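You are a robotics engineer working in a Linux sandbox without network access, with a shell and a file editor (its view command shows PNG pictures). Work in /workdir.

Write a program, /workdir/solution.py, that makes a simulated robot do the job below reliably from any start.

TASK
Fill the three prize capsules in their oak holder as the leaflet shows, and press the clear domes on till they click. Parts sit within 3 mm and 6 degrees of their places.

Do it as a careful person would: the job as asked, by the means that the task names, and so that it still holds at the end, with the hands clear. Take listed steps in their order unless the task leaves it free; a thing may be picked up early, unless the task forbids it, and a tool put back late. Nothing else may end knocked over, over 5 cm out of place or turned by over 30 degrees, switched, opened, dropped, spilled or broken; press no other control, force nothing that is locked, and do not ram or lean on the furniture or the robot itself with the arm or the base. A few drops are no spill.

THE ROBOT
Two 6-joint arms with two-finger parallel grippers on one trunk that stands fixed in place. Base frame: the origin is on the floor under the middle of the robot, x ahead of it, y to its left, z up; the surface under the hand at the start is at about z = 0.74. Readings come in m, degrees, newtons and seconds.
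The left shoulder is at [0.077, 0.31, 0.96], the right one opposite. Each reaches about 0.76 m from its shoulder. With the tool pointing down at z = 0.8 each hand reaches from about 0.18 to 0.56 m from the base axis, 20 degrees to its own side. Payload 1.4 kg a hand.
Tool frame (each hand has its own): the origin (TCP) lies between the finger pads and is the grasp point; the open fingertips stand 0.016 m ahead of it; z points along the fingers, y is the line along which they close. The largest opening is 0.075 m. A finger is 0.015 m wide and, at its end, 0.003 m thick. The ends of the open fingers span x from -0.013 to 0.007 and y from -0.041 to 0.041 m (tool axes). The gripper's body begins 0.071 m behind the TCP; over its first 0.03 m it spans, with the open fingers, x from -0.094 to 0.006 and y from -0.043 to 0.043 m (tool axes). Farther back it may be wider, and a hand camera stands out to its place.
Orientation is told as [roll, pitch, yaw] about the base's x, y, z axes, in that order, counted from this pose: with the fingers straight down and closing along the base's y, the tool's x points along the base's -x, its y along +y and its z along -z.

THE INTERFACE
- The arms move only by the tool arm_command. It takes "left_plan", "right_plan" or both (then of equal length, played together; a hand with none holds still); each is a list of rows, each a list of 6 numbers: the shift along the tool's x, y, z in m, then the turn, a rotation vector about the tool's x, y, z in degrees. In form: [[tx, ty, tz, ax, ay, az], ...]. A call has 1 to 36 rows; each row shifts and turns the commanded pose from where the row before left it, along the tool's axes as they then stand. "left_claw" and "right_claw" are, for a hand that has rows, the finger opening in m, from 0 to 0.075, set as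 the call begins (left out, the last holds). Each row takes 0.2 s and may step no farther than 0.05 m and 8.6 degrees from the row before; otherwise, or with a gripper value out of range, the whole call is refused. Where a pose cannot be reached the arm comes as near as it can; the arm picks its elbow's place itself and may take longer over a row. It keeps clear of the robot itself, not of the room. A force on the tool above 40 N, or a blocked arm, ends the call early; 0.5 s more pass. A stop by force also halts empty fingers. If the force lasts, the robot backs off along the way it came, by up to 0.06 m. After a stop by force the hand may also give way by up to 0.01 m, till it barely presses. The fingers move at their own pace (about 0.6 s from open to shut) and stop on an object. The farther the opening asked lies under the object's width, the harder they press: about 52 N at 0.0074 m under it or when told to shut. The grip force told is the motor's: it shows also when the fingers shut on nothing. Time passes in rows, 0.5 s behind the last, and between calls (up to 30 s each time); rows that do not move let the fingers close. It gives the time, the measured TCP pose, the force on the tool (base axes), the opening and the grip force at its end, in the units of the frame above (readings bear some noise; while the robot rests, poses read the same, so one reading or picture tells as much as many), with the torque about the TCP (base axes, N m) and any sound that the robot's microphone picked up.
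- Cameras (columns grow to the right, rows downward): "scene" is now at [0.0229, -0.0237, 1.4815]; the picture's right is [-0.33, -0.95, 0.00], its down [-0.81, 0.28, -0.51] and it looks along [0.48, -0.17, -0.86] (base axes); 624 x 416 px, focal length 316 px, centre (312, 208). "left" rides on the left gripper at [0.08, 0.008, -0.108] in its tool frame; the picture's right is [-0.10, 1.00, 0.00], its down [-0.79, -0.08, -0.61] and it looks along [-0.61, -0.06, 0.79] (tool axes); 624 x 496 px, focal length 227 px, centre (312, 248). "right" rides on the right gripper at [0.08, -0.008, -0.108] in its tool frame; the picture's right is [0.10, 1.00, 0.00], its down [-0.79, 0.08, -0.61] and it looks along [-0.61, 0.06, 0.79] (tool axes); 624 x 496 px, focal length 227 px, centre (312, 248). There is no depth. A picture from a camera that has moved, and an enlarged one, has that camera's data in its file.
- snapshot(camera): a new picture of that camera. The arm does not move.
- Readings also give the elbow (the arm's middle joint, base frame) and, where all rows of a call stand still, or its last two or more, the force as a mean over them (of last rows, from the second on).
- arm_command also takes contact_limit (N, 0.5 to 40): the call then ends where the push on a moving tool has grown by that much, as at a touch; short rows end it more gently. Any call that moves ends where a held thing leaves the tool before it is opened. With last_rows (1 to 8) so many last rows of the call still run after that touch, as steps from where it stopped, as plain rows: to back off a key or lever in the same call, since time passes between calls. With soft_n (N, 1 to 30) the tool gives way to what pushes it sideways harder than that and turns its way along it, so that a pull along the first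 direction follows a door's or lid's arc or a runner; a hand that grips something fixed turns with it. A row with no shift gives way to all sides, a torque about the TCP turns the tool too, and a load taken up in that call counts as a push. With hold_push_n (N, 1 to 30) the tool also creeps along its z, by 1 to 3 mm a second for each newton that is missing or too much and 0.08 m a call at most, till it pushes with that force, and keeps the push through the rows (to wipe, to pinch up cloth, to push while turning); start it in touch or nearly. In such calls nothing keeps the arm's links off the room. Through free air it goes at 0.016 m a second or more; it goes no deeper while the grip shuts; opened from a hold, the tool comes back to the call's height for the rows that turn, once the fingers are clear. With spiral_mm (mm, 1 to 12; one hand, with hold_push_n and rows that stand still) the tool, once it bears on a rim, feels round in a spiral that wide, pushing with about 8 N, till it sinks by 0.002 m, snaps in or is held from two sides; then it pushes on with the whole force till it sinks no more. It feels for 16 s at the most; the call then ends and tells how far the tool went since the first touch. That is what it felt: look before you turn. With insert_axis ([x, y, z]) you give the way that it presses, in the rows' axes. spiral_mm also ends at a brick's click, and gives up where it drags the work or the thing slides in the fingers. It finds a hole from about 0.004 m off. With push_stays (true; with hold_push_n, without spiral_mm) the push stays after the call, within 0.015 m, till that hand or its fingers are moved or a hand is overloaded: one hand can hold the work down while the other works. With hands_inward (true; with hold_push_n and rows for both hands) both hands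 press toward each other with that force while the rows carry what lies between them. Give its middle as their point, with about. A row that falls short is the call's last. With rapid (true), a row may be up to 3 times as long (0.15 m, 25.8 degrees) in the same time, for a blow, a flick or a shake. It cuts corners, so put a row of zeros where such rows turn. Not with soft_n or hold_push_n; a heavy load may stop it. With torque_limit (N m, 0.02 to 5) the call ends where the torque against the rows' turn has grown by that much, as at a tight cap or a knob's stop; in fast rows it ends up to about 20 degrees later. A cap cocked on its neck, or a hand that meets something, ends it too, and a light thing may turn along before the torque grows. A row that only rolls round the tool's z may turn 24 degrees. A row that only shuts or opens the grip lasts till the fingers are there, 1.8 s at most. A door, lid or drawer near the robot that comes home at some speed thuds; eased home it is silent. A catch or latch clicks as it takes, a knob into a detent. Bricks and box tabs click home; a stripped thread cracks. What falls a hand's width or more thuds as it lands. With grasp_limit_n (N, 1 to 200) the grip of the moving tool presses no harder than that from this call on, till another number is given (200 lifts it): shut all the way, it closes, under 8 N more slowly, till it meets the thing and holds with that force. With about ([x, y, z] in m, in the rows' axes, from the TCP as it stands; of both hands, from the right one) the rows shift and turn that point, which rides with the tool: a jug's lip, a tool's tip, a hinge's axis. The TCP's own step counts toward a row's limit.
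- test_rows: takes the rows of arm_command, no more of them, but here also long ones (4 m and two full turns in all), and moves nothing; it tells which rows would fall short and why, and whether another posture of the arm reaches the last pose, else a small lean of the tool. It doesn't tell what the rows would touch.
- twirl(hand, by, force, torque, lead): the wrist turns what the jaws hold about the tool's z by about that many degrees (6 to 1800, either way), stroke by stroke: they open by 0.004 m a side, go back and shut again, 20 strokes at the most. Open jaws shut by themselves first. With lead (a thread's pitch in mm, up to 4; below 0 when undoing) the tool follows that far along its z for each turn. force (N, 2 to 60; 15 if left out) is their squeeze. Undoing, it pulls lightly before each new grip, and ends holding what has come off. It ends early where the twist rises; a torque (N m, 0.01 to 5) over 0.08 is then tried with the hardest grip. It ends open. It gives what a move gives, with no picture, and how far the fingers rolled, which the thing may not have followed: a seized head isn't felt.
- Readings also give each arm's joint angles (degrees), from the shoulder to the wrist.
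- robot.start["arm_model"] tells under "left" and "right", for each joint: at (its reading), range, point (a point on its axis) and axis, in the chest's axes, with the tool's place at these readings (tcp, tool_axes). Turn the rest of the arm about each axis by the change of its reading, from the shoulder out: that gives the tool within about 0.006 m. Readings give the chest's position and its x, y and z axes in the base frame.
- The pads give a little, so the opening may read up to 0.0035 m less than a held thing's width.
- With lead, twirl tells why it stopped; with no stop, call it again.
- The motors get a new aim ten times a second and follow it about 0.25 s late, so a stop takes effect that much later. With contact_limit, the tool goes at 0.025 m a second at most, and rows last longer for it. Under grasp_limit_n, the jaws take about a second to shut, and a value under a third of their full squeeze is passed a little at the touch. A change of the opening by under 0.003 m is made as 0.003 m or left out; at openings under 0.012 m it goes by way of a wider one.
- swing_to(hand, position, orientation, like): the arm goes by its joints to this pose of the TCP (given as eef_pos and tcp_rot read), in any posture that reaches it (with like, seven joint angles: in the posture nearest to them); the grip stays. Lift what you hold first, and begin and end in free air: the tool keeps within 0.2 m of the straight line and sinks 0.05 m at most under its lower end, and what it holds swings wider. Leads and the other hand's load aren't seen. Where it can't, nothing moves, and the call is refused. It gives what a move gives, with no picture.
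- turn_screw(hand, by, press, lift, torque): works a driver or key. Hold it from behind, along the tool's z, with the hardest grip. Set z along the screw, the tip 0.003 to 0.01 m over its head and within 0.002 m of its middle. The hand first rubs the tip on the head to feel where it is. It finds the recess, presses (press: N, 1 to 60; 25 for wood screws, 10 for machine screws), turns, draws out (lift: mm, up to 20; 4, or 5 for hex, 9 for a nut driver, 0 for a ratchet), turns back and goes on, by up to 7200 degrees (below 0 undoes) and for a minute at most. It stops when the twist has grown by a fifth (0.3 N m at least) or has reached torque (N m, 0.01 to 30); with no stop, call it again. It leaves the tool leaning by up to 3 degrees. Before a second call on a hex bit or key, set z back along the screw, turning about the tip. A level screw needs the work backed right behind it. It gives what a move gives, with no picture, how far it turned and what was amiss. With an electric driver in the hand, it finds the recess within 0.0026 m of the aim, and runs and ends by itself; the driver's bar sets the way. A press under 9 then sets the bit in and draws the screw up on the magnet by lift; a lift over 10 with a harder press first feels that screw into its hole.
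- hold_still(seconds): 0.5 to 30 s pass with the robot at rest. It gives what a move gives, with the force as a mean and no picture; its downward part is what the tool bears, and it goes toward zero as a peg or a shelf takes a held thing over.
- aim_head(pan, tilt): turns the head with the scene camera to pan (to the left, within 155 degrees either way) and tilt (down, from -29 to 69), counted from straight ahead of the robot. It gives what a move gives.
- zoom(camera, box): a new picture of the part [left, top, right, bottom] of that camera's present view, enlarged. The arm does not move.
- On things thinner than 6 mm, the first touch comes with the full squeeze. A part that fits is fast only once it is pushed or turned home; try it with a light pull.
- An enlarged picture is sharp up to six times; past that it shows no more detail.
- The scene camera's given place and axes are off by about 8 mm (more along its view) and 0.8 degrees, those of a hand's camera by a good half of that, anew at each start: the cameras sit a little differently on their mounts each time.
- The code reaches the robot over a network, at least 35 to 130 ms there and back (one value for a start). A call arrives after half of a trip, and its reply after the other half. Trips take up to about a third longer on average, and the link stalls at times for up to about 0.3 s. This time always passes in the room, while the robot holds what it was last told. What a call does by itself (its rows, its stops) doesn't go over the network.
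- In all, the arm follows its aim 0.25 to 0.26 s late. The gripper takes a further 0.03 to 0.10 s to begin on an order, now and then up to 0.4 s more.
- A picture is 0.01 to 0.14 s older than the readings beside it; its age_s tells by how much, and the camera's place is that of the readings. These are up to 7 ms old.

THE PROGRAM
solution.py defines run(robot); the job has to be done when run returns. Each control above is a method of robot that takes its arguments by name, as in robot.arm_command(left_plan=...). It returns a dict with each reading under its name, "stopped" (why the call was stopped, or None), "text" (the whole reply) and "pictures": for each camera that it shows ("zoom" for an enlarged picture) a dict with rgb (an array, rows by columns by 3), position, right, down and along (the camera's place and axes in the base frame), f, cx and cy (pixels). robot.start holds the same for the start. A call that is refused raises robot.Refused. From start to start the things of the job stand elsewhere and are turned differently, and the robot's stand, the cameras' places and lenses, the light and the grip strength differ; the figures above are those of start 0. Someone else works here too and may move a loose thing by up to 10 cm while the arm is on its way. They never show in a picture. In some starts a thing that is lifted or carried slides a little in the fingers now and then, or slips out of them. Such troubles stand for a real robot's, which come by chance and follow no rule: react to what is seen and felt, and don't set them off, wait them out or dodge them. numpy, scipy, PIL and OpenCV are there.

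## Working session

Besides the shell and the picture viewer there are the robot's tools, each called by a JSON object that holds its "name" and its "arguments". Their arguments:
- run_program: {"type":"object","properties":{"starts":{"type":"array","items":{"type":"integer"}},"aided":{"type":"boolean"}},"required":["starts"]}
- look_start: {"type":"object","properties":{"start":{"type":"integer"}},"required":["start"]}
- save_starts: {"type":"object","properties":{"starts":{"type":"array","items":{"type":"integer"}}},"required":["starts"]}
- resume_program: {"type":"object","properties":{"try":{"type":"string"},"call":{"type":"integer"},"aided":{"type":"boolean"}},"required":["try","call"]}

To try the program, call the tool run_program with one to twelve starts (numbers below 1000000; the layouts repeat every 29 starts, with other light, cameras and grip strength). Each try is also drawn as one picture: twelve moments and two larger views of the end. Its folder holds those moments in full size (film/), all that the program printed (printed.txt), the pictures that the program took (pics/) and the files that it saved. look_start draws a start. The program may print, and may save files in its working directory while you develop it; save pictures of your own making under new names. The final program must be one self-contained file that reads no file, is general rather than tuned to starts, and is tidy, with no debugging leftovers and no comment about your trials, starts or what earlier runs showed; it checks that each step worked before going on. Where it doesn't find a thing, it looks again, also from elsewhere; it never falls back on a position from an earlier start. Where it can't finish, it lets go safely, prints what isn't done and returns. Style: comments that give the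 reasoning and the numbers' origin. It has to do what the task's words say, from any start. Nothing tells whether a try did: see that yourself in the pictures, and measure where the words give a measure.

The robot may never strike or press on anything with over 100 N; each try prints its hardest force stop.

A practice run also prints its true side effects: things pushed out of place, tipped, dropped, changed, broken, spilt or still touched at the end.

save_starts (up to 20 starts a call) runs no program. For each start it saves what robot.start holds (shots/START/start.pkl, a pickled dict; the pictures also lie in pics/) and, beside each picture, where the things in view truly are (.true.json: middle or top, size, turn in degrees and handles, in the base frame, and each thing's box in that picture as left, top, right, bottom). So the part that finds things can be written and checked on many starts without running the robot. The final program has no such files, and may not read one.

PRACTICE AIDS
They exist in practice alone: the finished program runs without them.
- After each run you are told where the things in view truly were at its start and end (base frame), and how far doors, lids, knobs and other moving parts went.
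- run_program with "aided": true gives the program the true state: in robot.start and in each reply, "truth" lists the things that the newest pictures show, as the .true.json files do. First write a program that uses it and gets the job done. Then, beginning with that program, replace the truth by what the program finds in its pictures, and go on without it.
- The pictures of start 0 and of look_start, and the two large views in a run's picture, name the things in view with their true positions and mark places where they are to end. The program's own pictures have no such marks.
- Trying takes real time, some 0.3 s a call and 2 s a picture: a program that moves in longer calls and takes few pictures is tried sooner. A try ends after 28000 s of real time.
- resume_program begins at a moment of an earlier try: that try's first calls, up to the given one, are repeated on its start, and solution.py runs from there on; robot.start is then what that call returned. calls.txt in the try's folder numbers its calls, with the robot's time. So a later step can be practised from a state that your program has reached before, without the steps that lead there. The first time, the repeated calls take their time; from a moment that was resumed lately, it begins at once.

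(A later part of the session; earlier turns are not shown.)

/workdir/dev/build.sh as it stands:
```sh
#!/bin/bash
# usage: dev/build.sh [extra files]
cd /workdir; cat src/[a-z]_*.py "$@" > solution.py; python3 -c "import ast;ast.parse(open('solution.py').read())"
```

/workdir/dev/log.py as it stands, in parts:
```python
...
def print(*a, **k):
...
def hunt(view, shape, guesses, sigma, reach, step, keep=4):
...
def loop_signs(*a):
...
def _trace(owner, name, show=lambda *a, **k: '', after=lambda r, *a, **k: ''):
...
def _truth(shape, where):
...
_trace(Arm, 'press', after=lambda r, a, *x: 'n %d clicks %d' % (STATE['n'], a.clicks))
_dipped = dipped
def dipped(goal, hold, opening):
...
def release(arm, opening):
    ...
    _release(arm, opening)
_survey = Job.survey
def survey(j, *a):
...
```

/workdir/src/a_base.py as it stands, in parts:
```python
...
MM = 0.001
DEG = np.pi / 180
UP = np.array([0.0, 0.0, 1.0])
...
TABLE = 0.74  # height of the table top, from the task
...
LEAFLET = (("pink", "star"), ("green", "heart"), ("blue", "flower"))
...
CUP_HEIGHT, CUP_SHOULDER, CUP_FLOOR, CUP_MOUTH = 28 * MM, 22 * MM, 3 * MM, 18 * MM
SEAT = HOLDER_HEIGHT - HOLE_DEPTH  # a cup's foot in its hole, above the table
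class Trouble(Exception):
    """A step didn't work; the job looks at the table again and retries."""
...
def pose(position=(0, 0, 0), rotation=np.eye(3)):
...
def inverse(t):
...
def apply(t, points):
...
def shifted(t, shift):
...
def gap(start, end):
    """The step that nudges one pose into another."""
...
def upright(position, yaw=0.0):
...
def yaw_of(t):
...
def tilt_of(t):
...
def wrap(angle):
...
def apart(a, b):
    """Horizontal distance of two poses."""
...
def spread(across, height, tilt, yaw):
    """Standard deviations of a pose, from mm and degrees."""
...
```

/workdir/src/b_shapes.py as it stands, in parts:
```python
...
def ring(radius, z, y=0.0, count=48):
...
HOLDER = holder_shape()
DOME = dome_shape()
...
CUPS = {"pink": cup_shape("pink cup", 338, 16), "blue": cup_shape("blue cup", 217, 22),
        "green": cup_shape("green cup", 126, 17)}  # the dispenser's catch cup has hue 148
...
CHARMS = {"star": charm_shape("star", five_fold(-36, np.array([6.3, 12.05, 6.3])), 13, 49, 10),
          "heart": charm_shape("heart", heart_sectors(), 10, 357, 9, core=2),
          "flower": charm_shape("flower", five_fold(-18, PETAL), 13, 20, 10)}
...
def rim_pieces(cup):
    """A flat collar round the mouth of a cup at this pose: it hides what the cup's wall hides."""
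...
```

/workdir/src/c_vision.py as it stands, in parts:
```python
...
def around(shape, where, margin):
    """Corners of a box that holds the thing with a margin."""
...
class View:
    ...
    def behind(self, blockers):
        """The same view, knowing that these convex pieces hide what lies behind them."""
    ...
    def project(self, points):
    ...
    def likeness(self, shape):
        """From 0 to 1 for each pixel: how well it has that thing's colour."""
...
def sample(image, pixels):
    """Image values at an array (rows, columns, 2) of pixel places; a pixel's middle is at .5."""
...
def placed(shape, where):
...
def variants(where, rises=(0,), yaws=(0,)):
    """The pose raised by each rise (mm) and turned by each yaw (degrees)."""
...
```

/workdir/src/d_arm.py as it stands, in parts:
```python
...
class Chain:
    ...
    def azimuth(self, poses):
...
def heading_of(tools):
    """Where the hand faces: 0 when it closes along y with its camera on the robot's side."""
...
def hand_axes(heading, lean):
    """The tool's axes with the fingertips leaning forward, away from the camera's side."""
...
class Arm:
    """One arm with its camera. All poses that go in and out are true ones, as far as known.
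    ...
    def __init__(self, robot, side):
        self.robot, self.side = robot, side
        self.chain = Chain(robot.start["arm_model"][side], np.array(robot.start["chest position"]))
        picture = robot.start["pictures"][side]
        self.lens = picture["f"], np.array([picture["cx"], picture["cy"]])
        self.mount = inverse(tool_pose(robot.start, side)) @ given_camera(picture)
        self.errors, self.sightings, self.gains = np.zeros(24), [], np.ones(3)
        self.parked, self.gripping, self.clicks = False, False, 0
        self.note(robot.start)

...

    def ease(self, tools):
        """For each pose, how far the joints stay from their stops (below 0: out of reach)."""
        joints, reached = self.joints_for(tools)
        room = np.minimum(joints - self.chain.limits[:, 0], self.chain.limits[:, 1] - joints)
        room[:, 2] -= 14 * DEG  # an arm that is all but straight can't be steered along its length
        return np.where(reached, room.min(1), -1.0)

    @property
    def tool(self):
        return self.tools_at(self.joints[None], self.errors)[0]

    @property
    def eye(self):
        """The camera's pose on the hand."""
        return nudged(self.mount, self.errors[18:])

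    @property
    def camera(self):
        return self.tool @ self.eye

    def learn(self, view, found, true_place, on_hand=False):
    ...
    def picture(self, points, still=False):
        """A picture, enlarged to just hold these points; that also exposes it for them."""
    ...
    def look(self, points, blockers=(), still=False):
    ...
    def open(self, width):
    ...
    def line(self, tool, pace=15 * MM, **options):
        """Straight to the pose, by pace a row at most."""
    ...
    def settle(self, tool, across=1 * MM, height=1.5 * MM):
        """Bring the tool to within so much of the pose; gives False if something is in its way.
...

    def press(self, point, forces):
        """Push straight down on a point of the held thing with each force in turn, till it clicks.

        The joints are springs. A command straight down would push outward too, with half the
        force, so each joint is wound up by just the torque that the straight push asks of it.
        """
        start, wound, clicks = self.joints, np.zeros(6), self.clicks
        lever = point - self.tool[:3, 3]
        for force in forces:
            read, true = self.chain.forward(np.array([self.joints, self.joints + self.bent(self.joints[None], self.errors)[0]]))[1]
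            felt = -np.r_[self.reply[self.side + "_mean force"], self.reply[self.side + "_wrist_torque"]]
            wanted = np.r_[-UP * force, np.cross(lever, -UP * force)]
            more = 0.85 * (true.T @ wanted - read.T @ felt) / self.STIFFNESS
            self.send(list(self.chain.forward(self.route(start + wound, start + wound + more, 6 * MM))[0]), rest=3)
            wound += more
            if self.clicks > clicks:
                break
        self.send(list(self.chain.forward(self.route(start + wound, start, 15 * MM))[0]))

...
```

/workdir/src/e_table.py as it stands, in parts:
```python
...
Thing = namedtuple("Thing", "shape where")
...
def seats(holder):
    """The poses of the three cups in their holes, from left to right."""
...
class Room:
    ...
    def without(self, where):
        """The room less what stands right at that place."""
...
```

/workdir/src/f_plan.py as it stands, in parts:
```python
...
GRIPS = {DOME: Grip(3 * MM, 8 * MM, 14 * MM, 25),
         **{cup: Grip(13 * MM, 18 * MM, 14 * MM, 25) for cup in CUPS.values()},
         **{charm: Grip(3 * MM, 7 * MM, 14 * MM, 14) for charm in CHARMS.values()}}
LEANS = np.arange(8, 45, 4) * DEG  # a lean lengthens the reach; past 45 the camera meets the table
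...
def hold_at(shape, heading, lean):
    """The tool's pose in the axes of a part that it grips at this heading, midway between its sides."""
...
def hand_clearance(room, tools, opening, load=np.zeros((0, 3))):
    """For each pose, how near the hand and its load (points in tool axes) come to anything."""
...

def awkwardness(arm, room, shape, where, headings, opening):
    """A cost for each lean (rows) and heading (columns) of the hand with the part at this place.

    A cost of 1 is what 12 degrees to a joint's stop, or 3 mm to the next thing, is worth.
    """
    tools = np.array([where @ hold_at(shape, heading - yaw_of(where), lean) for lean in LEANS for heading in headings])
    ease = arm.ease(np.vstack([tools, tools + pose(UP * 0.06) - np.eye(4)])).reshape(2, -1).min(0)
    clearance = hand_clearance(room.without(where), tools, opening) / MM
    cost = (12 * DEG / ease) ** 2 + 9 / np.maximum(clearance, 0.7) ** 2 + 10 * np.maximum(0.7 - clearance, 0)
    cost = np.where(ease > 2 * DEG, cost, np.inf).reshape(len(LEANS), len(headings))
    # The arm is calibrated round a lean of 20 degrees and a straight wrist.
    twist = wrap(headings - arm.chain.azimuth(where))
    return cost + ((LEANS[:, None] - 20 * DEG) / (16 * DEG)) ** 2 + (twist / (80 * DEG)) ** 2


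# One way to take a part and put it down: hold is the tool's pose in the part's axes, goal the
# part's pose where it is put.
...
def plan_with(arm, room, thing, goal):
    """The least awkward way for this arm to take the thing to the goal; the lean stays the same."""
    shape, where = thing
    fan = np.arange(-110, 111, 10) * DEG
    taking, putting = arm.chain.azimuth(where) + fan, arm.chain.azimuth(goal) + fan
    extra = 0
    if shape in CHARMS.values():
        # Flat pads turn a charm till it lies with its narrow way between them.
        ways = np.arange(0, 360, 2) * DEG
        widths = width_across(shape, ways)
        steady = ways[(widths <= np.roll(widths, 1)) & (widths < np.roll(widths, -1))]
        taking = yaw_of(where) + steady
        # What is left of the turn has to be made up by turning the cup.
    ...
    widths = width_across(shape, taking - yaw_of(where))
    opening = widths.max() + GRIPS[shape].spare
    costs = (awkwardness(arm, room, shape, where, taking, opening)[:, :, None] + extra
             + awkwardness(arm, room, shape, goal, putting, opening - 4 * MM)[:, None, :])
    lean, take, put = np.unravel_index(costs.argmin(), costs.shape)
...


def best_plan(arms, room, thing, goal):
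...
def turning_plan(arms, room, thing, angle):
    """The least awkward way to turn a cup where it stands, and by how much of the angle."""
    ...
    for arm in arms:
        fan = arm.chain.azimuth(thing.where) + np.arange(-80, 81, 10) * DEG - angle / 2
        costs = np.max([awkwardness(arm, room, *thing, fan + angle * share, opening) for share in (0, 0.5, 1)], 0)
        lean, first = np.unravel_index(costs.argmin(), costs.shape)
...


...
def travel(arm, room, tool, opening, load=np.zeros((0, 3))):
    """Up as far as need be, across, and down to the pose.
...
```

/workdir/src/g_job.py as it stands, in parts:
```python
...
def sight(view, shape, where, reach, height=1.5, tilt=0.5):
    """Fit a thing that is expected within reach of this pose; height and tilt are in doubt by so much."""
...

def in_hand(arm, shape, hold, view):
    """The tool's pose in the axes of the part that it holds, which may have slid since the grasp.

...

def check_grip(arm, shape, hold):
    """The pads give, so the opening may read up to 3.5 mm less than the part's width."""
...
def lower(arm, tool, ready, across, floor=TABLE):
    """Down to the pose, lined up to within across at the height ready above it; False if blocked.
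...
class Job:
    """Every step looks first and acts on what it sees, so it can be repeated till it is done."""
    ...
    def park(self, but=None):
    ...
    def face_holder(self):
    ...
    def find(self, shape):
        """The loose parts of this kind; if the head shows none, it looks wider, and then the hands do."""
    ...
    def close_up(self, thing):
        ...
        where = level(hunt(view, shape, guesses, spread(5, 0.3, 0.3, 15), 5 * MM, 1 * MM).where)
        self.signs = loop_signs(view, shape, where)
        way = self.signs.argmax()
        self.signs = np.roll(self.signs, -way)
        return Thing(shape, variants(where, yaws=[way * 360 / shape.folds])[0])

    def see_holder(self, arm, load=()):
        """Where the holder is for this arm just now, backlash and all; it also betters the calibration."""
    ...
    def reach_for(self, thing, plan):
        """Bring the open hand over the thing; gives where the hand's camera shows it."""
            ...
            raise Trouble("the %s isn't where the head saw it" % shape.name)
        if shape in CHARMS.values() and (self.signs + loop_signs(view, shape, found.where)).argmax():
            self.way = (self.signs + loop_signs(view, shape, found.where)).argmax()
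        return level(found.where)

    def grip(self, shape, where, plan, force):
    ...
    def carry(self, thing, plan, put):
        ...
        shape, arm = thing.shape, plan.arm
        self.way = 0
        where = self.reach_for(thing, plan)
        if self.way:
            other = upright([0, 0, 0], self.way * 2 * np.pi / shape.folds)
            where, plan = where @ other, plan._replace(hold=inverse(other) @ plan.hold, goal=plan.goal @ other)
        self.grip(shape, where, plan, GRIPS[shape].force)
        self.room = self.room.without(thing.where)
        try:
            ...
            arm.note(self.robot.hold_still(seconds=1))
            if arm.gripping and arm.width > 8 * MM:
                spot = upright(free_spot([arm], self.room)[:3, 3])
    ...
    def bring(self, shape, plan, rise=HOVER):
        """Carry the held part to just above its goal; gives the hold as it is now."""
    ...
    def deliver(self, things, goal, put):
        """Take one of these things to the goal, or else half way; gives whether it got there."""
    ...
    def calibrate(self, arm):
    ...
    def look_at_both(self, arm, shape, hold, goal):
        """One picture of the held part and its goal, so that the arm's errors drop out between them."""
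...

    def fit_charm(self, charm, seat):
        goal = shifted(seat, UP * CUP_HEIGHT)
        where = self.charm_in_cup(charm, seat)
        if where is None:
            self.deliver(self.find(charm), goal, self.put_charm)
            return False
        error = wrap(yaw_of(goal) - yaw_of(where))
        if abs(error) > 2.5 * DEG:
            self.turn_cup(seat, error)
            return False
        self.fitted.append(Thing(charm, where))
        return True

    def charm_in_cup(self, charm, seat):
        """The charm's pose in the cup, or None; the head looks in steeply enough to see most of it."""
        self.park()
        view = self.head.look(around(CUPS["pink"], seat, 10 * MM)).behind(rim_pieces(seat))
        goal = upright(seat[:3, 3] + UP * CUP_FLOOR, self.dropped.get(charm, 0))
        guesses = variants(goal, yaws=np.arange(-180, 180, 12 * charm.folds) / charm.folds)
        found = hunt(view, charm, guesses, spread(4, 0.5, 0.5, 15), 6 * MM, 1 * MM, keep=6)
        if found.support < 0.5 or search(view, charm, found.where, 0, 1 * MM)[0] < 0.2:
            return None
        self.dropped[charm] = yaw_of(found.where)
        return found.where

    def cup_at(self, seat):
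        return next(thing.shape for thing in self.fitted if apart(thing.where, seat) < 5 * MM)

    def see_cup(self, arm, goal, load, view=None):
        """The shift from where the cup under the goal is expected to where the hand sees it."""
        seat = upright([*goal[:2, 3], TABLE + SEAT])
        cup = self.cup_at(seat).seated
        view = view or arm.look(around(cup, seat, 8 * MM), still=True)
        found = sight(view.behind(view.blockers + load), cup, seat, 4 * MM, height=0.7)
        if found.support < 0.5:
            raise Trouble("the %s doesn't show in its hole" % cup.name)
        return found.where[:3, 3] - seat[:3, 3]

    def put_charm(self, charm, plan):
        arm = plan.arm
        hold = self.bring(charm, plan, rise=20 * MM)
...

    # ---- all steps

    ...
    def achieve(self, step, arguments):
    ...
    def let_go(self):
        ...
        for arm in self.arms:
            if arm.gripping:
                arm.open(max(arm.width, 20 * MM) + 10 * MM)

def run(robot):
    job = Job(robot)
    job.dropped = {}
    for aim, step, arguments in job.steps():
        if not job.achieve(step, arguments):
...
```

View /workdir/tmp/m.png

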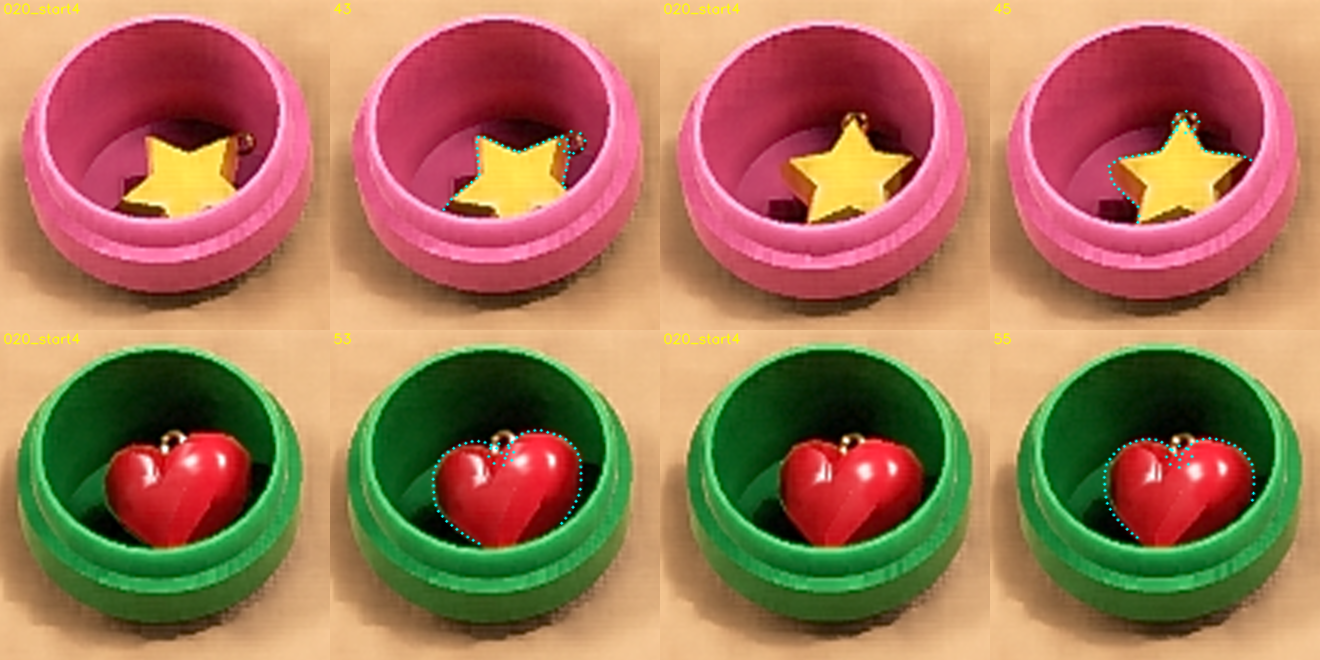

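```bash
cd /workdir && cp -r src tmp/src_v1 && python3 - <<'E'
s=open('src/f_plan.py').read()
old=s[s.index('def awkwardness'):s.index('# One way to take a part')]
new='''def awkwardness(arm, room, tools, opening):
    """A cost for each of these poses of the hand, which also has to get there from 6 cm above.

    A cost of 1 is what 12 degrees to a joint's stop, or 3 mm to the next thing, is worth.
    """
    ease = arm.ease(np.vstack([tools, tools + pose(UP * 0.06) - np.eye(4)])).reshape(2, -1).min(0)
    clearance = hand_clearance(room, tools, opening) / MM
    cost = (12 * DEG / ease) ** 2 + 9 / np.maximum(clearance, 0.7) ** 2 + 10 * np.maximum(0.7 - clearance, 0)
    # The arm is calibrated round a lean of 20 degrees and a straight wrist.
    lean, twist = np.arccos(-tools[:, 2, 2].clip(-1, 1)), wrap(heading_of(tools) - arm.chain.azimuth(tools))
    cost += ((lean - 20 * DEG) / (16 * DEG)) ** 2 + (twist / (80 * DEG)) ** 2
    return np.where(ease > 2 * DEG, cost, np.inf)


def holding_costs(arm, room, shape, where, headings, opening):
    """The cost of each lean (rows) and heading (columns) of the hand with the part at this place."""
    tools = np.array([where @ hold_at(shape, heading - yaw_of(where), lean) for lean in LEANS for heading in headings])
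    return awkwardness(arm, room.without(where), tools, opening).reshape(len(LEANS), len(headings))


def easiest_pose(arms, room, point, offset, leans, opening):
    """The arm and tool pose that most easily bring the offset (in tool axes) onto the point."""
    axes = [hand_axes(heading * DEG, lean * DEG) for heading in range(-180, 180, 10) for lean in leans]
    tools = np.array([pose(point - rotation @ offset, rotation) for rotation in axes])
    costs = np.array([awkwardness(arm, room, tools, opening) + arm.parked for arm in arms])
    if costs.min() > 40:
        raise Trouble("no hand gets to the cup")
    side, best = np.unravel_index(costs.argmin(), costs.shape)
    return arms[side], tools[best]


'''
s=s.replace(old,new)
s=s.replace('awkwardness(arm, room, shape, where, taking','holding_costs(arm, room, shape, where, taking').replace('awkwardness(arm, room, shape, goal, putting','holding_costs(arm, room, shape, goal, putting').replace('awkwardness(arm, room, *thing','holding_costs(arm, room, *thing')
open('src/f_plan.py','w').write(s)

s=open('src/d_arm.py').read()
s=s.replace('''    def press(self, point, forces):''','''    def rub(self, way):
        """From just above a thing, press on it with some 3 N, slide it that way and leave it."""
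        end = self.tool[:3, 3] + way
        self.line(shifted(self.tool, -UP * 7 * MM), pace=3 * MM)
        for _ in range(12):
            miss = (end - self.tool[:3, 3]) * [1, 1, 0]
            if np.linalg.norm(miss) < 0.4 * MM:
                break
            self.line(shifted(self.tool, 0.85 * miss), pace=2 * MM)
        self.line(shifted(self.tool, UP * 45 * MM))

    def press(self, point, forces):''')
s=s.replace('''    @property
    def eye(self):''','''    @property
    def holding(self):
        return self.shut and self.width > 8 * MM

    @property
    def eye(self):''')
s=s.replace('self.gripping','self.shut')
open('src/d_arm.py','w').write(s)

s=open('src/g_job.py').read()
s=s.replace('''        self.signs = loop_signs(view, shape, where)
        way = self.signs.argmax()
        self.signs = np.roll(self.signs, -way)
        return Thing(shape, variants(where, yaws=[way * 360 / shape.folds])[0])
''','''        return Thing(shape, by_loop(view, shape, where))
''')
s=s.replace('''        if shape in CHARMS.values() and (self.signs + loop_signs(view, shape, found.where)).argmax():
            self.way = (self.signs + loop_signs(view, shape, found.where)).argmax()
''','')
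s=s.replace('''        self.way = 0
        where = self.reach_for(thing, plan)
        if self.way:
            other = upright([0, 0, 0], self.way * 2 * np.pi / shape.folds)
            where, plan = where @ other, plan._replace(hold=inverse(other) @ plan.hold, goal=plan.goal @ other)
        self.grip(shape, where, plan, GRIPS[shape].force)
''','''        self.grip(shape, self.reach_for(thing, plan), plan, GRIPS[shape].force)
''')
s=s.replace('if arm.gripping and arm.width > 8 * MM:','if arm.holding:')
s=s.replace('''            if arm.gripping:
                arm.open(max(arm.width, 20 * MM) + 10 * MM)''','''            if arm.holding:
                arm.open(arm.width + 10 * MM)''')
s=s.replace("    job.dropped = {}\n","")
s=s.replace('''def in_hand(arm''','''def by_loop(view, charm, where):
    """Of the ways round that have this outline, the one with the loop where the picture has it."""
    return where @ upright([0, 0, 0], loop_signs(view, charm, where).argmax() * 2 * np.pi / charm.folds)


def in_hand(arm''')
old=s[s.index('    def fit_charm'):s.index('    # ---- all steps')]
new='''    def fit_charm(self, charm, seat):
        """Fingers that fit round a charm don't fit into the cup, so it is let go in the mouth.

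        It may bounce. Its place is then put right with a fingertip, its turn by turning the cup.
        """
        if not self.filled(charm, seat):
            self.deliver(self.find(charm), shifted(seat, UP * CUP_HEIGHT), self.put_charm)
            return False
        for attempt in range(10):
            cup, where = self.look_into(charm, seat)
            way = (cup[:3, 3] + seat[:3, 3]) / 2 - where[:3, 3]  # the cup has 1 mm of play in its hole
            angle = wrap(yaw_of(seat) - yaw_of(where))
            # The task allows 3 mm and 6 degrees; half of that is kept for what the domes may shift.
            share = 0.5 + 0.03 * attempt
            if np.hypot(*way[:2]) > share * 3 * MM or tilt_of(where) > 8 * DEG:
                self.slide(charm, where, cup, way)
            elif abs(angle) > share * 6 * DEG:
                self.turn_cup(seat, angle)
            else:
                self.fitted.append(Thing(charm, where))
                return True
        return False

    def mouth(self, seat):
        """The head's view of a cup, and the pixels in its mouth."""
        self.park()
        view = self.head.look(around(CUPS["pink"], seat, 10 * MM))
        points = np.vstack([ring(radius * MM, CUP_HEIGHT) for radius in (5, 9, 12, 15)])
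        return view, view.project(apply(seat, points))[None]

    def filled(self, charm, seat):
        """Seen from the head, a charm fills about a third of the mouth."""
        view, pixels = self.mouth(seat)
        return sample(view.likeness(charm), pixels).mean() > 0.1

    def cup_at(self, seat):
        return next(thing.shape for thing in self.fitted if apart(thing.where, seat) < 5 * MM)

    def see_cup(self, view, goal, load=()):
        """The pose of the cup under the goal, as this view of the hand's has it."""
        seat = upright([*goal[:2, 3], TABLE + SEAT], yaw_of(self.room.holder))
        cup = self.cup_at(seat).seated
        found = sight(view.behind(view.blockers + list(load)), cup, seat, 4 * MM, height=0.7)
        if found.support < 0.5:
            raise Trouble("the %s doesn't show in its hole" % cup.name)
        return found.where

    def look_into(self, charm, seat):
        """The poses of the cup and of the charm in it, seen from nearly straight above."""
        sight_line = self.arms[0].mount[:3, 3] * [1, 0, 1] + UP * 0.16
        arm, tool = easiest_pose(self.arms, self.room, seat[:3, 3] + UP * 10 * MM, sight_line, (4, 8, 12, 16), 0.03)
        self.park(but=arm)
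        travel(arm, self.room, tool, 0.03)
        arm.picture(around(HOLDER, self.room.holder, 0))
        holder = self.see_holder(arm)
        view = arm.look(around(CUPS["pink"], seat, 8 * MM), still=True)
        view.camera = self.room.holder @ inverse(holder) @ view.camera
        cup = self.see_cup(view, seat)
        return cup, charm_in(view.behind(rim_pieces(cup)), charm, cup)

    def put_charm(self, charm, plan):
        arm = plan.arm
        hold = self.bring(charm, plan, rise=20 * MM)
        self.see_holder(arm, placed(charm, arm.tool @ inverse(hold)))
        hold, goal = self.line_up(charm, plan, hold, 6 * MM)
        opening = arm.width + 3.5 * MM  # the least change that the fingers make
        tool = dipped(goal, hold, opening)
        arm.line(tool, pace=4 * MM)
        if not arm.settle(tool, 0.5 * MM):
            raise Trouble("the %s doesn't go into its cup" % charm.name)
        release(arm, opening)

    def line_up(self, shape, plan, hold, rise):
        """Hold the part this far above its goal on a cup; gives hold and goal as they show from there."""
        arm = plan.arm
        near = shifted(plan.goal @ hold, UP * rise)
        arm.line(near, pace=8 * MM)
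        arm.settle(near, 1.5 * MM, 2 * MM)
        view = self.look_at_both(arm, shape, hold, plan.goal)
        hold = in_hand(arm, shape, hold, view)
        cup = self.see_cup(view, plan.goal, [] if shape.clear else placed(shape, arm.tool @ inverse(hold)))
        return hold, upright(cup[:3, 3] + UP * (plan.goal[2, 3] - TABLE - SEAT), yaw_of(plan.goal))

    def slide(self, charm, where, cup, way):
        """Shut, and leaning by about 32 degrees, the fingers' wedge has 6 mm of room all round in the mouth."""
        corner = np.array([6, 0, 16.5]) * MM
        top = apply(where, UP * charm.height)
        arm, tool = easiest_pose(self.arms, self.room.without(cup), top, corner, (28, 32, 36), 0)
        self.park(but=arm)
        travel(arm, self.room, shifted(tool, UP * 30 * MM), 0)
        seen = self.see_cup(arm.look(around(CUPS["pink"], cup, 8 * MM)), cup)
        if not lower(arm, shifted(tool, seen[:3, 3] - cup[:3, 3] + UP * 2 * MM), 14 * MM, 1 * MM):
            raise Trouble("the fingertips don't get to the %s" % charm.name)
        arm.rub(way)

    def turn_cup(self, seat, angle):
        cup = self.cup_at(seat)
        plan, angle = turning_plan(self.arms, self.room, Thing(cup, seat), angle)
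        arm = plan.arm
        where = self.reach_for(Thing(cup, seat), plan)
        self.grip(cup, where, plan, 12)
        hold = inverse(where) @ arm.tool
        for share in np.linspace(0, 1, int(abs(angle) / (12 * DEG)) + 2)[1:]:
            arm.line(where @ upright([0, 0, 0], angle * share) @ hold)
        release(arm, plan.opening)

    # ---- step 3: the domes

    def fit_dome(self, seat):
        dome = Thing(DOME, shifted(seat, UP * CUP_SHOULDER))
        if not self.covered(seat):
            self.deliver(self.find(DOME), dome.where, self.put_dome)
            return False
        self.survey()
        self.room.things.append(dome)
        plan = best_plan(self.arms, self.room, dome, dome.where)
        arm = plan.arm
        clicks = arm.clicks
        where = self.reach_for(dome, plan)
        self.grip(DOME, shifted(where, UP * 2 * MM), plan, 40)
        try:
            arm.press(where[:3, 3], (6, 12, 16, 19, 22, 25, 28, 32))
        except Trouble:
            if arm.clicks == clicks:
                raise
        release(arm, plan.opening)
        if arm.clicks > clicks:
            self.fitted.append(dome)
        return arm.clicks > clicks

    def covered(self, seat):
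        """A dome is milky: it takes the chroma in the mouth from about 0.6 down to 0.1."""
        view, pixels = self.mouth(seat)
        return np.median(sample(view.chroma, pixels)) < 0.33

    def put_dome(self, dome, plan):
        """Held, a dome jams on the spigot's edge; let go just above it, it slides on by itself."""
        arm = plan.arm
        hold = self.bring(dome, plan)
        self.see_holder(arm, placed(dome, arm.tool @ inverse(hold)))
        hold, goal = self.line_up(dome, plan, hold, 14 * MM)
        tool = shifted(goal @ hold, UP * 8.5 * MM)
        arm.line(tool, pace=4 * MM)
        if not arm.settle(tool, 0.4 * MM, 1.2 * MM):
            raise Trouble("the dome doesn't get over its cup")
        release(arm, plan.opening - 4 * MM)

'''
s=s.replace(old,new)
s=s.replace('''def check_grip(''','''def charm_in(view, charm, cup):
    """The pose of the charm in the cup: flat on the floor or, if that fits less well, leaning on the wall."""
    flat = shifted(cup, UP * CUP_FLOOR)
    yaws = np.arange(0, 360 / charm.folds, 12)
    found = hunt(view, charm, variants(flat, yaws=yaws), spread(4, 0.3, 0.3, 15), 6 * MM, 1 * MM, keep=6)
    if found.support < 0.5:
        raise Trouble("the %s doesn't show in its cup" % charm.name)
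    return by_loop(view, charm, found.where)


def check_grip(''')
open('src/g_job.py','w').write(s)

s=open('dev/log.py').read()
a=s.index('_dipped = dipped'); b=s.index('_survey = Job.survey')
s=s[:a]+s[b:]
import re
s=re.sub(r"_trace\(Job, 'charm_in_cup'.*\n","""_trace(Job, 'look_into', after=lambda r, j, c, s: 'cup %s charm %s yaw %.1f tilt %.1f ' % (gap(s, r[0])[:3] / MM, gap(s, r[1])[:2] / MM, wrap(yaw_of(r[1]) - yaw_of(s)) / DEG, tilt_of(r[1]) / DEG) + _truth(c, s) + ' cup ' + _truth(CUPS['pink'], s))
_trace(Job, 'slide', lambda j, c, w, cup, way: '%s' % (way[:2] / MM))
_trace(Job, 'filled', after=lambda r, j, c, s: str(r))
_trace(Job, 'covered', after=lambda r, j, s: '%s ' % r + _truth(DOME, s))
_trace(Job, 'line_up', after=lambda r, j, sh, p, *a: 'goal moved %s' % (gap(p.goal, r[1])[:3] / MM))
""",s)
open('dev/log.py','w').write(s)
E
cat > dev/ex9.py <<'E'

def _rub(self, way):
    p0 = self.tool[:3, 3]; end = p0 + way; mode = STATE['mode']
    show = lambda tag: print('      RUB', tag, (self.tool[:3, 3] - p0) / MM, self.reply[self.side + '_mean force'])
    show('start')
    self.line(shifted(self.tool, -UP * mode * MM), pace=3 * MM); show('down')
    for _ in range(12):
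        miss = (end - self.tool[:3, 3]) * [1, 1, 0]
        if np.linalg.norm(miss) < 0.4 * MM: break
        self.line(shifted(self.tool, 0.85 * miss), pace=2 * MM); show('move')
    self.line(shifted(self.tool, UP * 45 * MM)); show('up')
Arm.rub = _rub
def _run(robot):
    job = Job(robot); rng = np.random.default_rng(1)
    job.face_holder()
    for arm in job.arms: job.calibrate(arm)
    for (colour, name), seat in list(zip(LEAFLET, seats(job.head.holder))):
        charm = CHARMS[name]
        job.achieve(job.fit_cup, (CUPS[colour], seat))
        job.deliver(job.find(charm), shifted(seat, UP * CUP_HEIGHT), job.put_charm)
        job.filled(charm, seat)
        cup, where = job.look_into(charm, seat)
        for k in range(6):
            try:
                a = rng.uniform(0, 6.28); STATE['mode'] = (7, 10, 5)[k // 2]
                way = cup[:3, 3] + (k % 2 == 0) * 3 * MM * np.r_[np.cos(a), np.sin(a), 0] - where[:3, 3]
                job.slide(charm, where, cup, way); old = where; heading = heading_of([a for a in job.arms if not a.parked][0].tool)
                cup, where = job.look_into(charm, seat)
                print('SLIDE', name, 'mode', STATE['mode'], 'heading %.0f' % (heading / DEG), 'wanted', way[:2] / MM, 'got', gap(old, where)[:2] / MM, 'turn %.1f' % (gap(old, where)[5] / DEG))
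            except Trouble as e: print('SLIDE trouble', e)
    job.park()
E
dev/build.sh dev/log.py dev/ex9.py
```

```text
(no output)
```

{"name": "run_program", "arguments": {"starts": [1], "aided": true}}

```text
start 1: the program ran to its end; ended at 1019 s after 656 calls; force stops 0; side effects: none; picture: runs/022_start1/film.png
truly, at the start (base frame, m): capsule cup middle [0.278, 0.215, 0.754], turned 48.0 degrees; puffy star charm middle [0.59, 0.282, 0.746], turned 76.0 degrees; capsule cup middle [0.422, 0.224, 0.754], turned 36.0 degrees; puffy heart charm middle [0.385, -0.135, 0.746], turned 124.0 degrees; capsule cup middle [0.571, 0.404, 0.754], turned -153.0 degrees; puffy flower charm middle [0.473, 0.36, 0.746], turned 7.0 degrees; capsule dome middle [0.339, 0.066, 0.754], turned 111.0 degrees; capsule dome middle [0.563, -0.272, 0.754], turned -7.0 degrees; capsule dome middle [0.538, -0.083, 0.754], turned -39.0 degrees; dispenser tube middle [0.505, 0.445, 0.781], turned -90.0 degrees; gumball bead middle [0.425, 0.495, 0.764], turned -90.0 degrees; gumball bead middle [0.425, 0.545, 0.764], turned -90.0 degrees; bead rest middle [0.425, 0.545, 0.747], turned -90.0 degrees; dispenser lid middle [0.505, 0.52, 0.746], turned -90.0 degrees; puffy butterfly charm middle [0.551, 0.04, 0.746], turned -78.0 degrees; gumball bead middle [0.425, 0.595, 0.764], turned -90.0 degrees
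truly, at the end (base frame, m): capsule cup middle [0.459, 0.145, 0.765], turned 60.0 degrees; puffy star charm middle [0.461, 0.146, 0.76], turned -53.0 degrees; capsule cup middle [0.46, 0.069, 0.765], turned 43.0 degrees; puffy heart charm middle [0.459, 0.069, 0.76], turned -100.0 degrees; capsule cup middle [0.459, -0.006, 0.765], turned 172.0 degrees; puffy flower charm middle [0.456, -0.005, 0.76], turned -82.0 degrees; capsule dome middle [0.339, 0.066, 0.754], turned 111.0 degrees; capsule dome middle [0.563, -0.272, 0.754], turned -7.0 degrees; capsule dome middle [0.538, -0.083, 0.754], turned -39.0 degrees; gumball bead middle [0.425, 0.545, 0.764], turned -90.0 degrees; gumball bead middle [0.425, 0.495, 0.764], turned -90.0 degrees; gumball bead middle [0.425, 0.595, 0.764], turned -90.0 degrees; bead rest middle [0.425, 0.545, 0.747], turned -90.0 degrees; dispenser tube middle [0.505, 0.445, 0.781], turned -90.0 degrees; dispenser lid middle [0.505, 0.52, 0.746], turned -90.0 degrees; catch cup middle [0.505, 0.595, 0.749], turned -90.0 degrees
END calls 656 t 1019.4 cpu 105
```

```bash
cd /workdir && grep -E "SLIDE|loop|filled|line_up|look_into ->" runs/022_start1/log.txt | sed -E 's/ +/ /g; s/look_into -> //' | cut -c1-170; grep RUB runs/022_start1/log.txt | head -30 | sed -E 's/ +/ /g'
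```

```text
 loop [-2. -5. 12. -3. -5.]
 [24] g/line_up/in_hand star sup 0.92 vis 0.70 off [-0.9 0. 0.6 0. -1.2 -0.1] at [-0.9 0. 0.6] yaw 125.9
 [25] line_up/see_cup/sight pink cup sup 0.94 vis 0.81 off [ 1.1 -0.5 0.4 0.3 0. -0. ] at [468.7 139. 751.4] yaw 0.3
 line_up -> goal moved [ 1.1 -0.5 0.4]
 filled -> True
 loop [ 6. 0. -1. -5. -4.]
 cup [ 0.6 -0.3 0.3] charm [0.1 2.6] yaw 34.5 tilt 0.3 TRUTH [0.461, 0.148, 0.76] yaw 34 tilt 0 cup TRUTH [0.461, 0.144, 0.765] yaw 148 tilt 0
 loop [19. 0. 0. -2. -7.]
 cup [-1.5 0.5 0.6] charm [-5.3 0.8] yaw 34.9 tilt 0.4 TRUTH [0.456, 0.146, 0.76] yaw 35 tilt 0 cup TRUTH [0.459, 0.145, 0.765] yaw 149 tilt 0
SLIDE star mode 7 heading -20 wanted [-2.6 -3.1] got [-5.4 -1.8] turn 0.4
 loop [10. -0. 1. -0. -5.]
 cup [-1.4 0.5 0.5] charm [-3.7 0.3] yaw 34.8 tilt 0.4 TRUTH [0.458, 0.146, 0.76] yaw 35 tilt 0 cup TRUTH [0.459, 0.145, 0.765] yaw 149 tilt 0
SLIDE star mode 7 heading -20 wanted [ 3.8 -0.3] got [ 1.6 -0.5] turn -0.1
 loop [15. 0. 0. -4. -7.]
 cup [-1.4 1. 0.5] charm [-4.7 3.7] yaw 35.3 tilt 0.4 TRUTH [0.457, 0.149, 0.76] yaw 35 tilt 0 cup TRUTH [0.459, 0.146, 0.765] yaw 150 tilt 0
SLIDE star mode 10 heading -20 wanted [4.1 2.6] got [-1. 3.4] turn 0.5
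 loop [ 0. -1. -2. -5. -6.]
 cup [-1.4 0.9 0.5] charm [-2.2 1.8] yaw 36.8 tilt 0.3 TRUTH [0.457, 0.149, 0.76] yaw 37 tilt 0 cup TRUTH [0.459, 0.145, 0.765] yaw 150 tilt 0
SLIDE star mode 10 heading -20 wanted [ 3.3 -2.7] got [ 2.5 -1.9] turn 1.5
 loop [14. 0. 0. -3. -7.]
 cup [-1.5 0.9 0.5] charm [-4.9 3.5] yaw 36.7 tilt 0.4 TRUTH [0.456, 0.149, 0.76] yaw 37 tilt 0 cup TRUTH [0.459, 0.145, 0.765] yaw 150 tilt 0
SLIDE star mode 5 heading -20 wanted [-0.3 1.8] got [-2.6 1.7] turn -0.1
 loop [21. -3. -6. -4. -5.]
 cup [-1.4 0.8 0.5] charm [0.1 0.9] yaw 36.6 tilt 0.4 TRUTH [0.461, 0.146, 0.76] yaw 37 tilt 0 cup TRUTH [0.459, 0.145, 0.765] yaw 150 tilt 0
SLIDE star mode 5 heading -20 wanted [ 3.4 -2.7] got [ 4.9 -2.6] turn -0.2
 loop [2.]
 [64] g/line_up/in_hand heart sup 0.93 vis 0.71 off [-1.2 0.1 0.7 -0. 0.4 0.3] at [-1.2 0.1 0.7] yaw -40.7
 [65] line_up/see_cup/sight green cup sup 0.99 vis 0.75 off [ 0.5 0.5 0.3 0. 0. -0. ] at [468.5 65.1 751.3] yaw 0.3
 line_up -> goal moved [0.5 0.5 0.3]
 filled -> True
 loop [33.]
 cup [-0. -0.2 0.5] charm [ 0.4 -1.1] yaw -8.0 tilt 0.5 TRUTH [0.461, 0.069, 0.76] yaw -10 tilt 0 cup TRUTH [0.46, 0.069, 0.765] yaw 132 tilt 0
 loop [32.]
 cup [ 0. -0.1 0.6] charm [-0.7 -0.5] yaw -8.1 tilt 0.5 TRUTH [0.459, 0.069, 0.76] yaw -10 tilt 0 cup TRUTH [0.46, 0.069, 0.765] yaw 132 tilt 0
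SLIDE heart mode 7 heading -30 wanted [ 1. -1.7] got [-1.1 0.6] turn -0.1
 loop [38.]
 cup [ 0.2 -0.2 0.6] charm [-0.5 -0.1] yaw -10.6 tilt 0.6 TRUTH [0.46, 0.069, 0.76] yaw -11 tilt 0 cup TRUTH [0.46, 0.069, 0.765] yaw 132 tilt 0
SLIDE heart mode 7 heading -30 wanted [0.8 0.3] got [0.2 0.3] turn -2.5
 loop [28.]
 cup [-0.7 0.4 0.6] charm [-4.5 2.3] yaw -9.9 tilt 0.6 TRUTH [0.455, 0.072, 0.76] yaw -10 tilt 0 cup TRUTH [0.459, 0.07, 0.765] yaw 133 tilt 0
SLIDE heart mode 10 heading -30 wanted [-2.2 -1. ] got [-4. 2.5] turn 0.8
 loop [27.]
 cup [-0.7 0.4 0.6] charm [-1.7 0.9] yaw -9.5 tilt 0.6 TRUTH [0.458, 0.07, 0.76] yaw -10 tilt 0 cup TRUTH [0.459, 0.07, 0.765] yaw 133 tilt 0
SLIDE heart mode 10 heading -30 wanted [ 3.9 -2. ] got [ 2.8 -1.5] turn 0.4
 loop [39.]
 cup [-0.2 -0.3 0.6] charm [-0.9 -1. ] yaw -9.8 tilt 0.7 TRUTH [0.459, 0.069, 0.76] yaw -10 tilt 0 cup TRUTH [0.46, 0.069, 0.765] yaw 133 tilt 0
SLIDE heart mode 5 heading -30 wanted [ 1.1 -3.5] got [ 0.9 -1.9] turn -0.3
 loop [34.]
 cup [-0.3 -0.3 0.5] charm [-1.3 0.1] yaw -10.0 tilt 0.6 TRUTH [0.459, 0.069, 0.76] yaw -10 tilt 0 cup TRUTH [0.46, 0.069, 0.765] yaw 133 tilt 0
SLIDE heart mode 5 heading -30 wanted [0.7 0.7] got [-0.4 1.1] turn -0.2
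 loop [10. -6. -1. -7. -3.]
 [104] g/line_up/in_hand flower sup 0.98 vis 0.71 off [-0.9 0.1 0.6 0.1 0.3 0.1] at [-0.9 0.1 0.6] yaw 72.1
 [105] line_up/see_cup/sight blue cup sup 0.99 vis 0.74 off [-1. -0.1 0.1 0.5 -0.1 -0. ] at [467.4 -10.6 751.1] yaw 0.3
 line_up -> goal moved [-1. -0.1 0.1]
 filled -> True
 loop [46. -1. -3. -6. -4.]
 cup [-0.5 0.4 -0.6] charm [-1.7 0.8] yaw 7.7 tilt 0.4 TRUTH [0.459, -0.003, 0.76] yaw 4 tilt 0 cup TRUTH [0.459, -0.005, 0.765] yaw 259 tilt 0
 loop [-3. 12. 11. -5. -2.]
 cup [-0.8 0.3 -0.6] charm [-1.3 -2.7] yaw 125.7 tilt 0.3 TRUTH [0.455, -0.005, 0.76] yaw 3 tilt 0 cup TRUTH [0.459, -0.005, 0.765] yaw 258 tilt 0
SLIDE flower mode 7 heading 40 wanted [-0.3 2.2] got [ 0.4 -3.4] turn 118.0
 loop [-2. -1. -0. -2. 4.]
 cup [-0.8 0.3 -0.6] charm [-5.8 4.9] yaw -38.2 tilt 0.4 TRUTH [0.455, -0.005, 0.76] yaw 3 tilt 0 cup TRUTH [0.459, -0.005, 0.765] yaw 258 tilt 0
SLIDE flower mode 7 heading 40 wanted [0.5 3. ] got [-4.5 7.6] turn -163.8
 loop [44. -4. -4. -4. -2.]
 cup [-0.7 0.1 -0.6] charm [-5.1 -2.4] yaw 9.1 tilt 0.4 TRUTH [0.455, -0.007, 0.76] yaw 5 tilt 0 cup TRUTH [0.459, -0.005, 0.765] yaw 260 tilt 0
SLIDE flower mode 10 heading 40 wanted [ 4.1 -1.8] got [ 0.7 -7.3] turn 47.2
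 loop [-4. 10. 4. -7. -3.]
 cup [-0.7 -0.2 -0.5] charm [-0.8 -4.2] yaw 129.1 tilt 0.4 TRUTH [0.455, -0.007, 0.76] yaw 7 tilt 0 cup TRUTH [0.459, -0.006, 0.765] yaw 262 tilt 0
SLIDE flower mode 10 heading 40 wanted [4.5 2.5] got [ 4.4 -1.8] turn 120.0
 loop [46. 6. -3. -6. -5.]
 cup [-0.7 -0.2 -0.6] charm [-4.2 1.4] yaw 9.6 tilt 0.4 TRUTH [0.457, -0.003, 0.76] yaw 7 tilt 0 cup TRUTH [0.459, -0.006, 0.765] yaw 262 tilt 0
SLIDE flower mode 5 heading 40 wanted [2.1 6.2] got [-3.4 5.6] turn -119.5
 loop [ 0. -1. -1. -3. 15.]
 cup [-0.7 -0.1 -0.6] charm [-5.7 5. ] yaw -31.3 tilt 0.4 TRUTH [0.456, -0.005, 0.76] yaw 8 tilt 0 cup TRUTH [0.459, -0.006, 0.765] yaw 262 tilt 0
SLIDE flower mode 5 heading 40 wanted [ 3.5 -1.6] got [-1.6 3.6] turn -40.9
 RUB start [0. 0. 0.] [0.15, -0.4, 0.53]
 RUB down [ 2.5 -1.1 -2.2] [-0.52, 0.63, 2.75]
 RUB move [ 2.2 -1.5 -2.3] [-0.1, 0.74, 4.44]
 RUB move [ 1.3 -2.1 -2.4] [0.59, 0.59, 3.52]
 RUB move [-1.2 -3.8 -2.4] [1.17, 0.06, 1.92]
 RUB move [-2. -3.7 -2.5] [1.41, -0.09, 1.86]
 RUB move [-2.1 -3.7 -2.6] [1.0, 0.3, 2.03]
 RUB move [-3.2 -3.4 -2.3] [1.12, -0.1, 1.72]
 RUB move [-3.3 -3.4 -2.3] [1.35, 0.07, 1.94]
 RUB move [-3.2 -3.3 -2.3] [0.44, 0.4, 2.08]
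 RUB move [-3.2 -3.2 -2.3] [0.0, 0.26, 1.94]
 RUB move [-3.2 -3.2 -2.3] [0.33, 0.01, 1.56]
 RUB move [-2.9 -2.5 -2.5] [-0.16, 0.05, 1.56]
 RUB move [-3.5 -3.1 -2.5] [-0.44, 0.55, 1.43]
 RUB up [-11.2 -0.9 31. ] [-0.62, 0.14, -0.19]
 RUB start [0. 0. 0.] [-0.03, -0.41, -0.1]
 RUB down [ 3. -1.5 -0.8] [-0.52, 0.6, 1.77]
 RUB move [ 3. -1.5 -0.8] [-0.76, 0.38, 2.07]
 RUB move [ 3.5 -0.6 -0.7] [-1.24, 0.28, 2.63]
 RUB up [ 0.2 1. 32.3] [0.35, 0.16, -0.15]
 RUB start [0. 0. 0.] [-0.02, -0.17, 0.53]
 RUB down [ 3.3 -1. -1.9] [-1.56, 0.71, 3.41]
 RUB move [ 4.5 0.4 -2.1] [-1.53, 0.11, 3.97]
 RUB move [ 5. 0.6 -2.1] [-0.75, -0.29, 4.16]
 RUB move [ 5.4 0.9 -1.8] [-1.08, -0.37, 5.06]
 RUB move [ 5.4 1.1 -1.8] [0.03, -0.97, 4.31]
 RUB move [ 5.4 1.4 -1.8] [-0.25, -0.69, 3.7]
 RUB move [ 5.3 1.5 -1.7] [0.82, -1.23, 3.11]
 RUB move [ 5.1 1.7 -1.9] [0.71, -1.43, 2.4]
 RUB move [ 5.1 1.8 -2. ] [-0.37, -1.33, 4.35]
```

```bash
cd /workdir && grep -E "charm_in" runs/022_start1/log.txt | awk '{print $1,$3,$5,$7}' | tr '\n' ';'; I=$(grep -E "charm_in" runs/022_start1/log.txt | awk '{print $1}' | tr -d '[]' | sed -n '1p;4p;8p;15p;16p;17p'); python3 dev/show.py 022_start1 $I -r 1 -k 0.75 -p 360 -c 4
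```

```text
[28] star 0.85 0.92;[32] star 0.95 0.89;[36] star 0.95 0.98;[40] star 0.96 0.80;[44] star 0.55 1.00;[48] star 0.94 0.82;[52] star 0.88 1.00;[68] heart 0.74 1.00;[72] heart 0.69 1.00;[76] heart 0.81 0.92;[80] heart 0.80 0.89;[84] heart 0.73 0.89;[88] heart 0.78 1.00;[92] heart 0.75 0.90;[108] flower 0.63 1.00;[112] flower 0.59 1.00;[116] flower 0.67 0.92;[120] flower 0.62 1.00;[124] flower 0.65 1.00;[128] flower 0.61 1.00;[132] flower 0.59 0.92;
```

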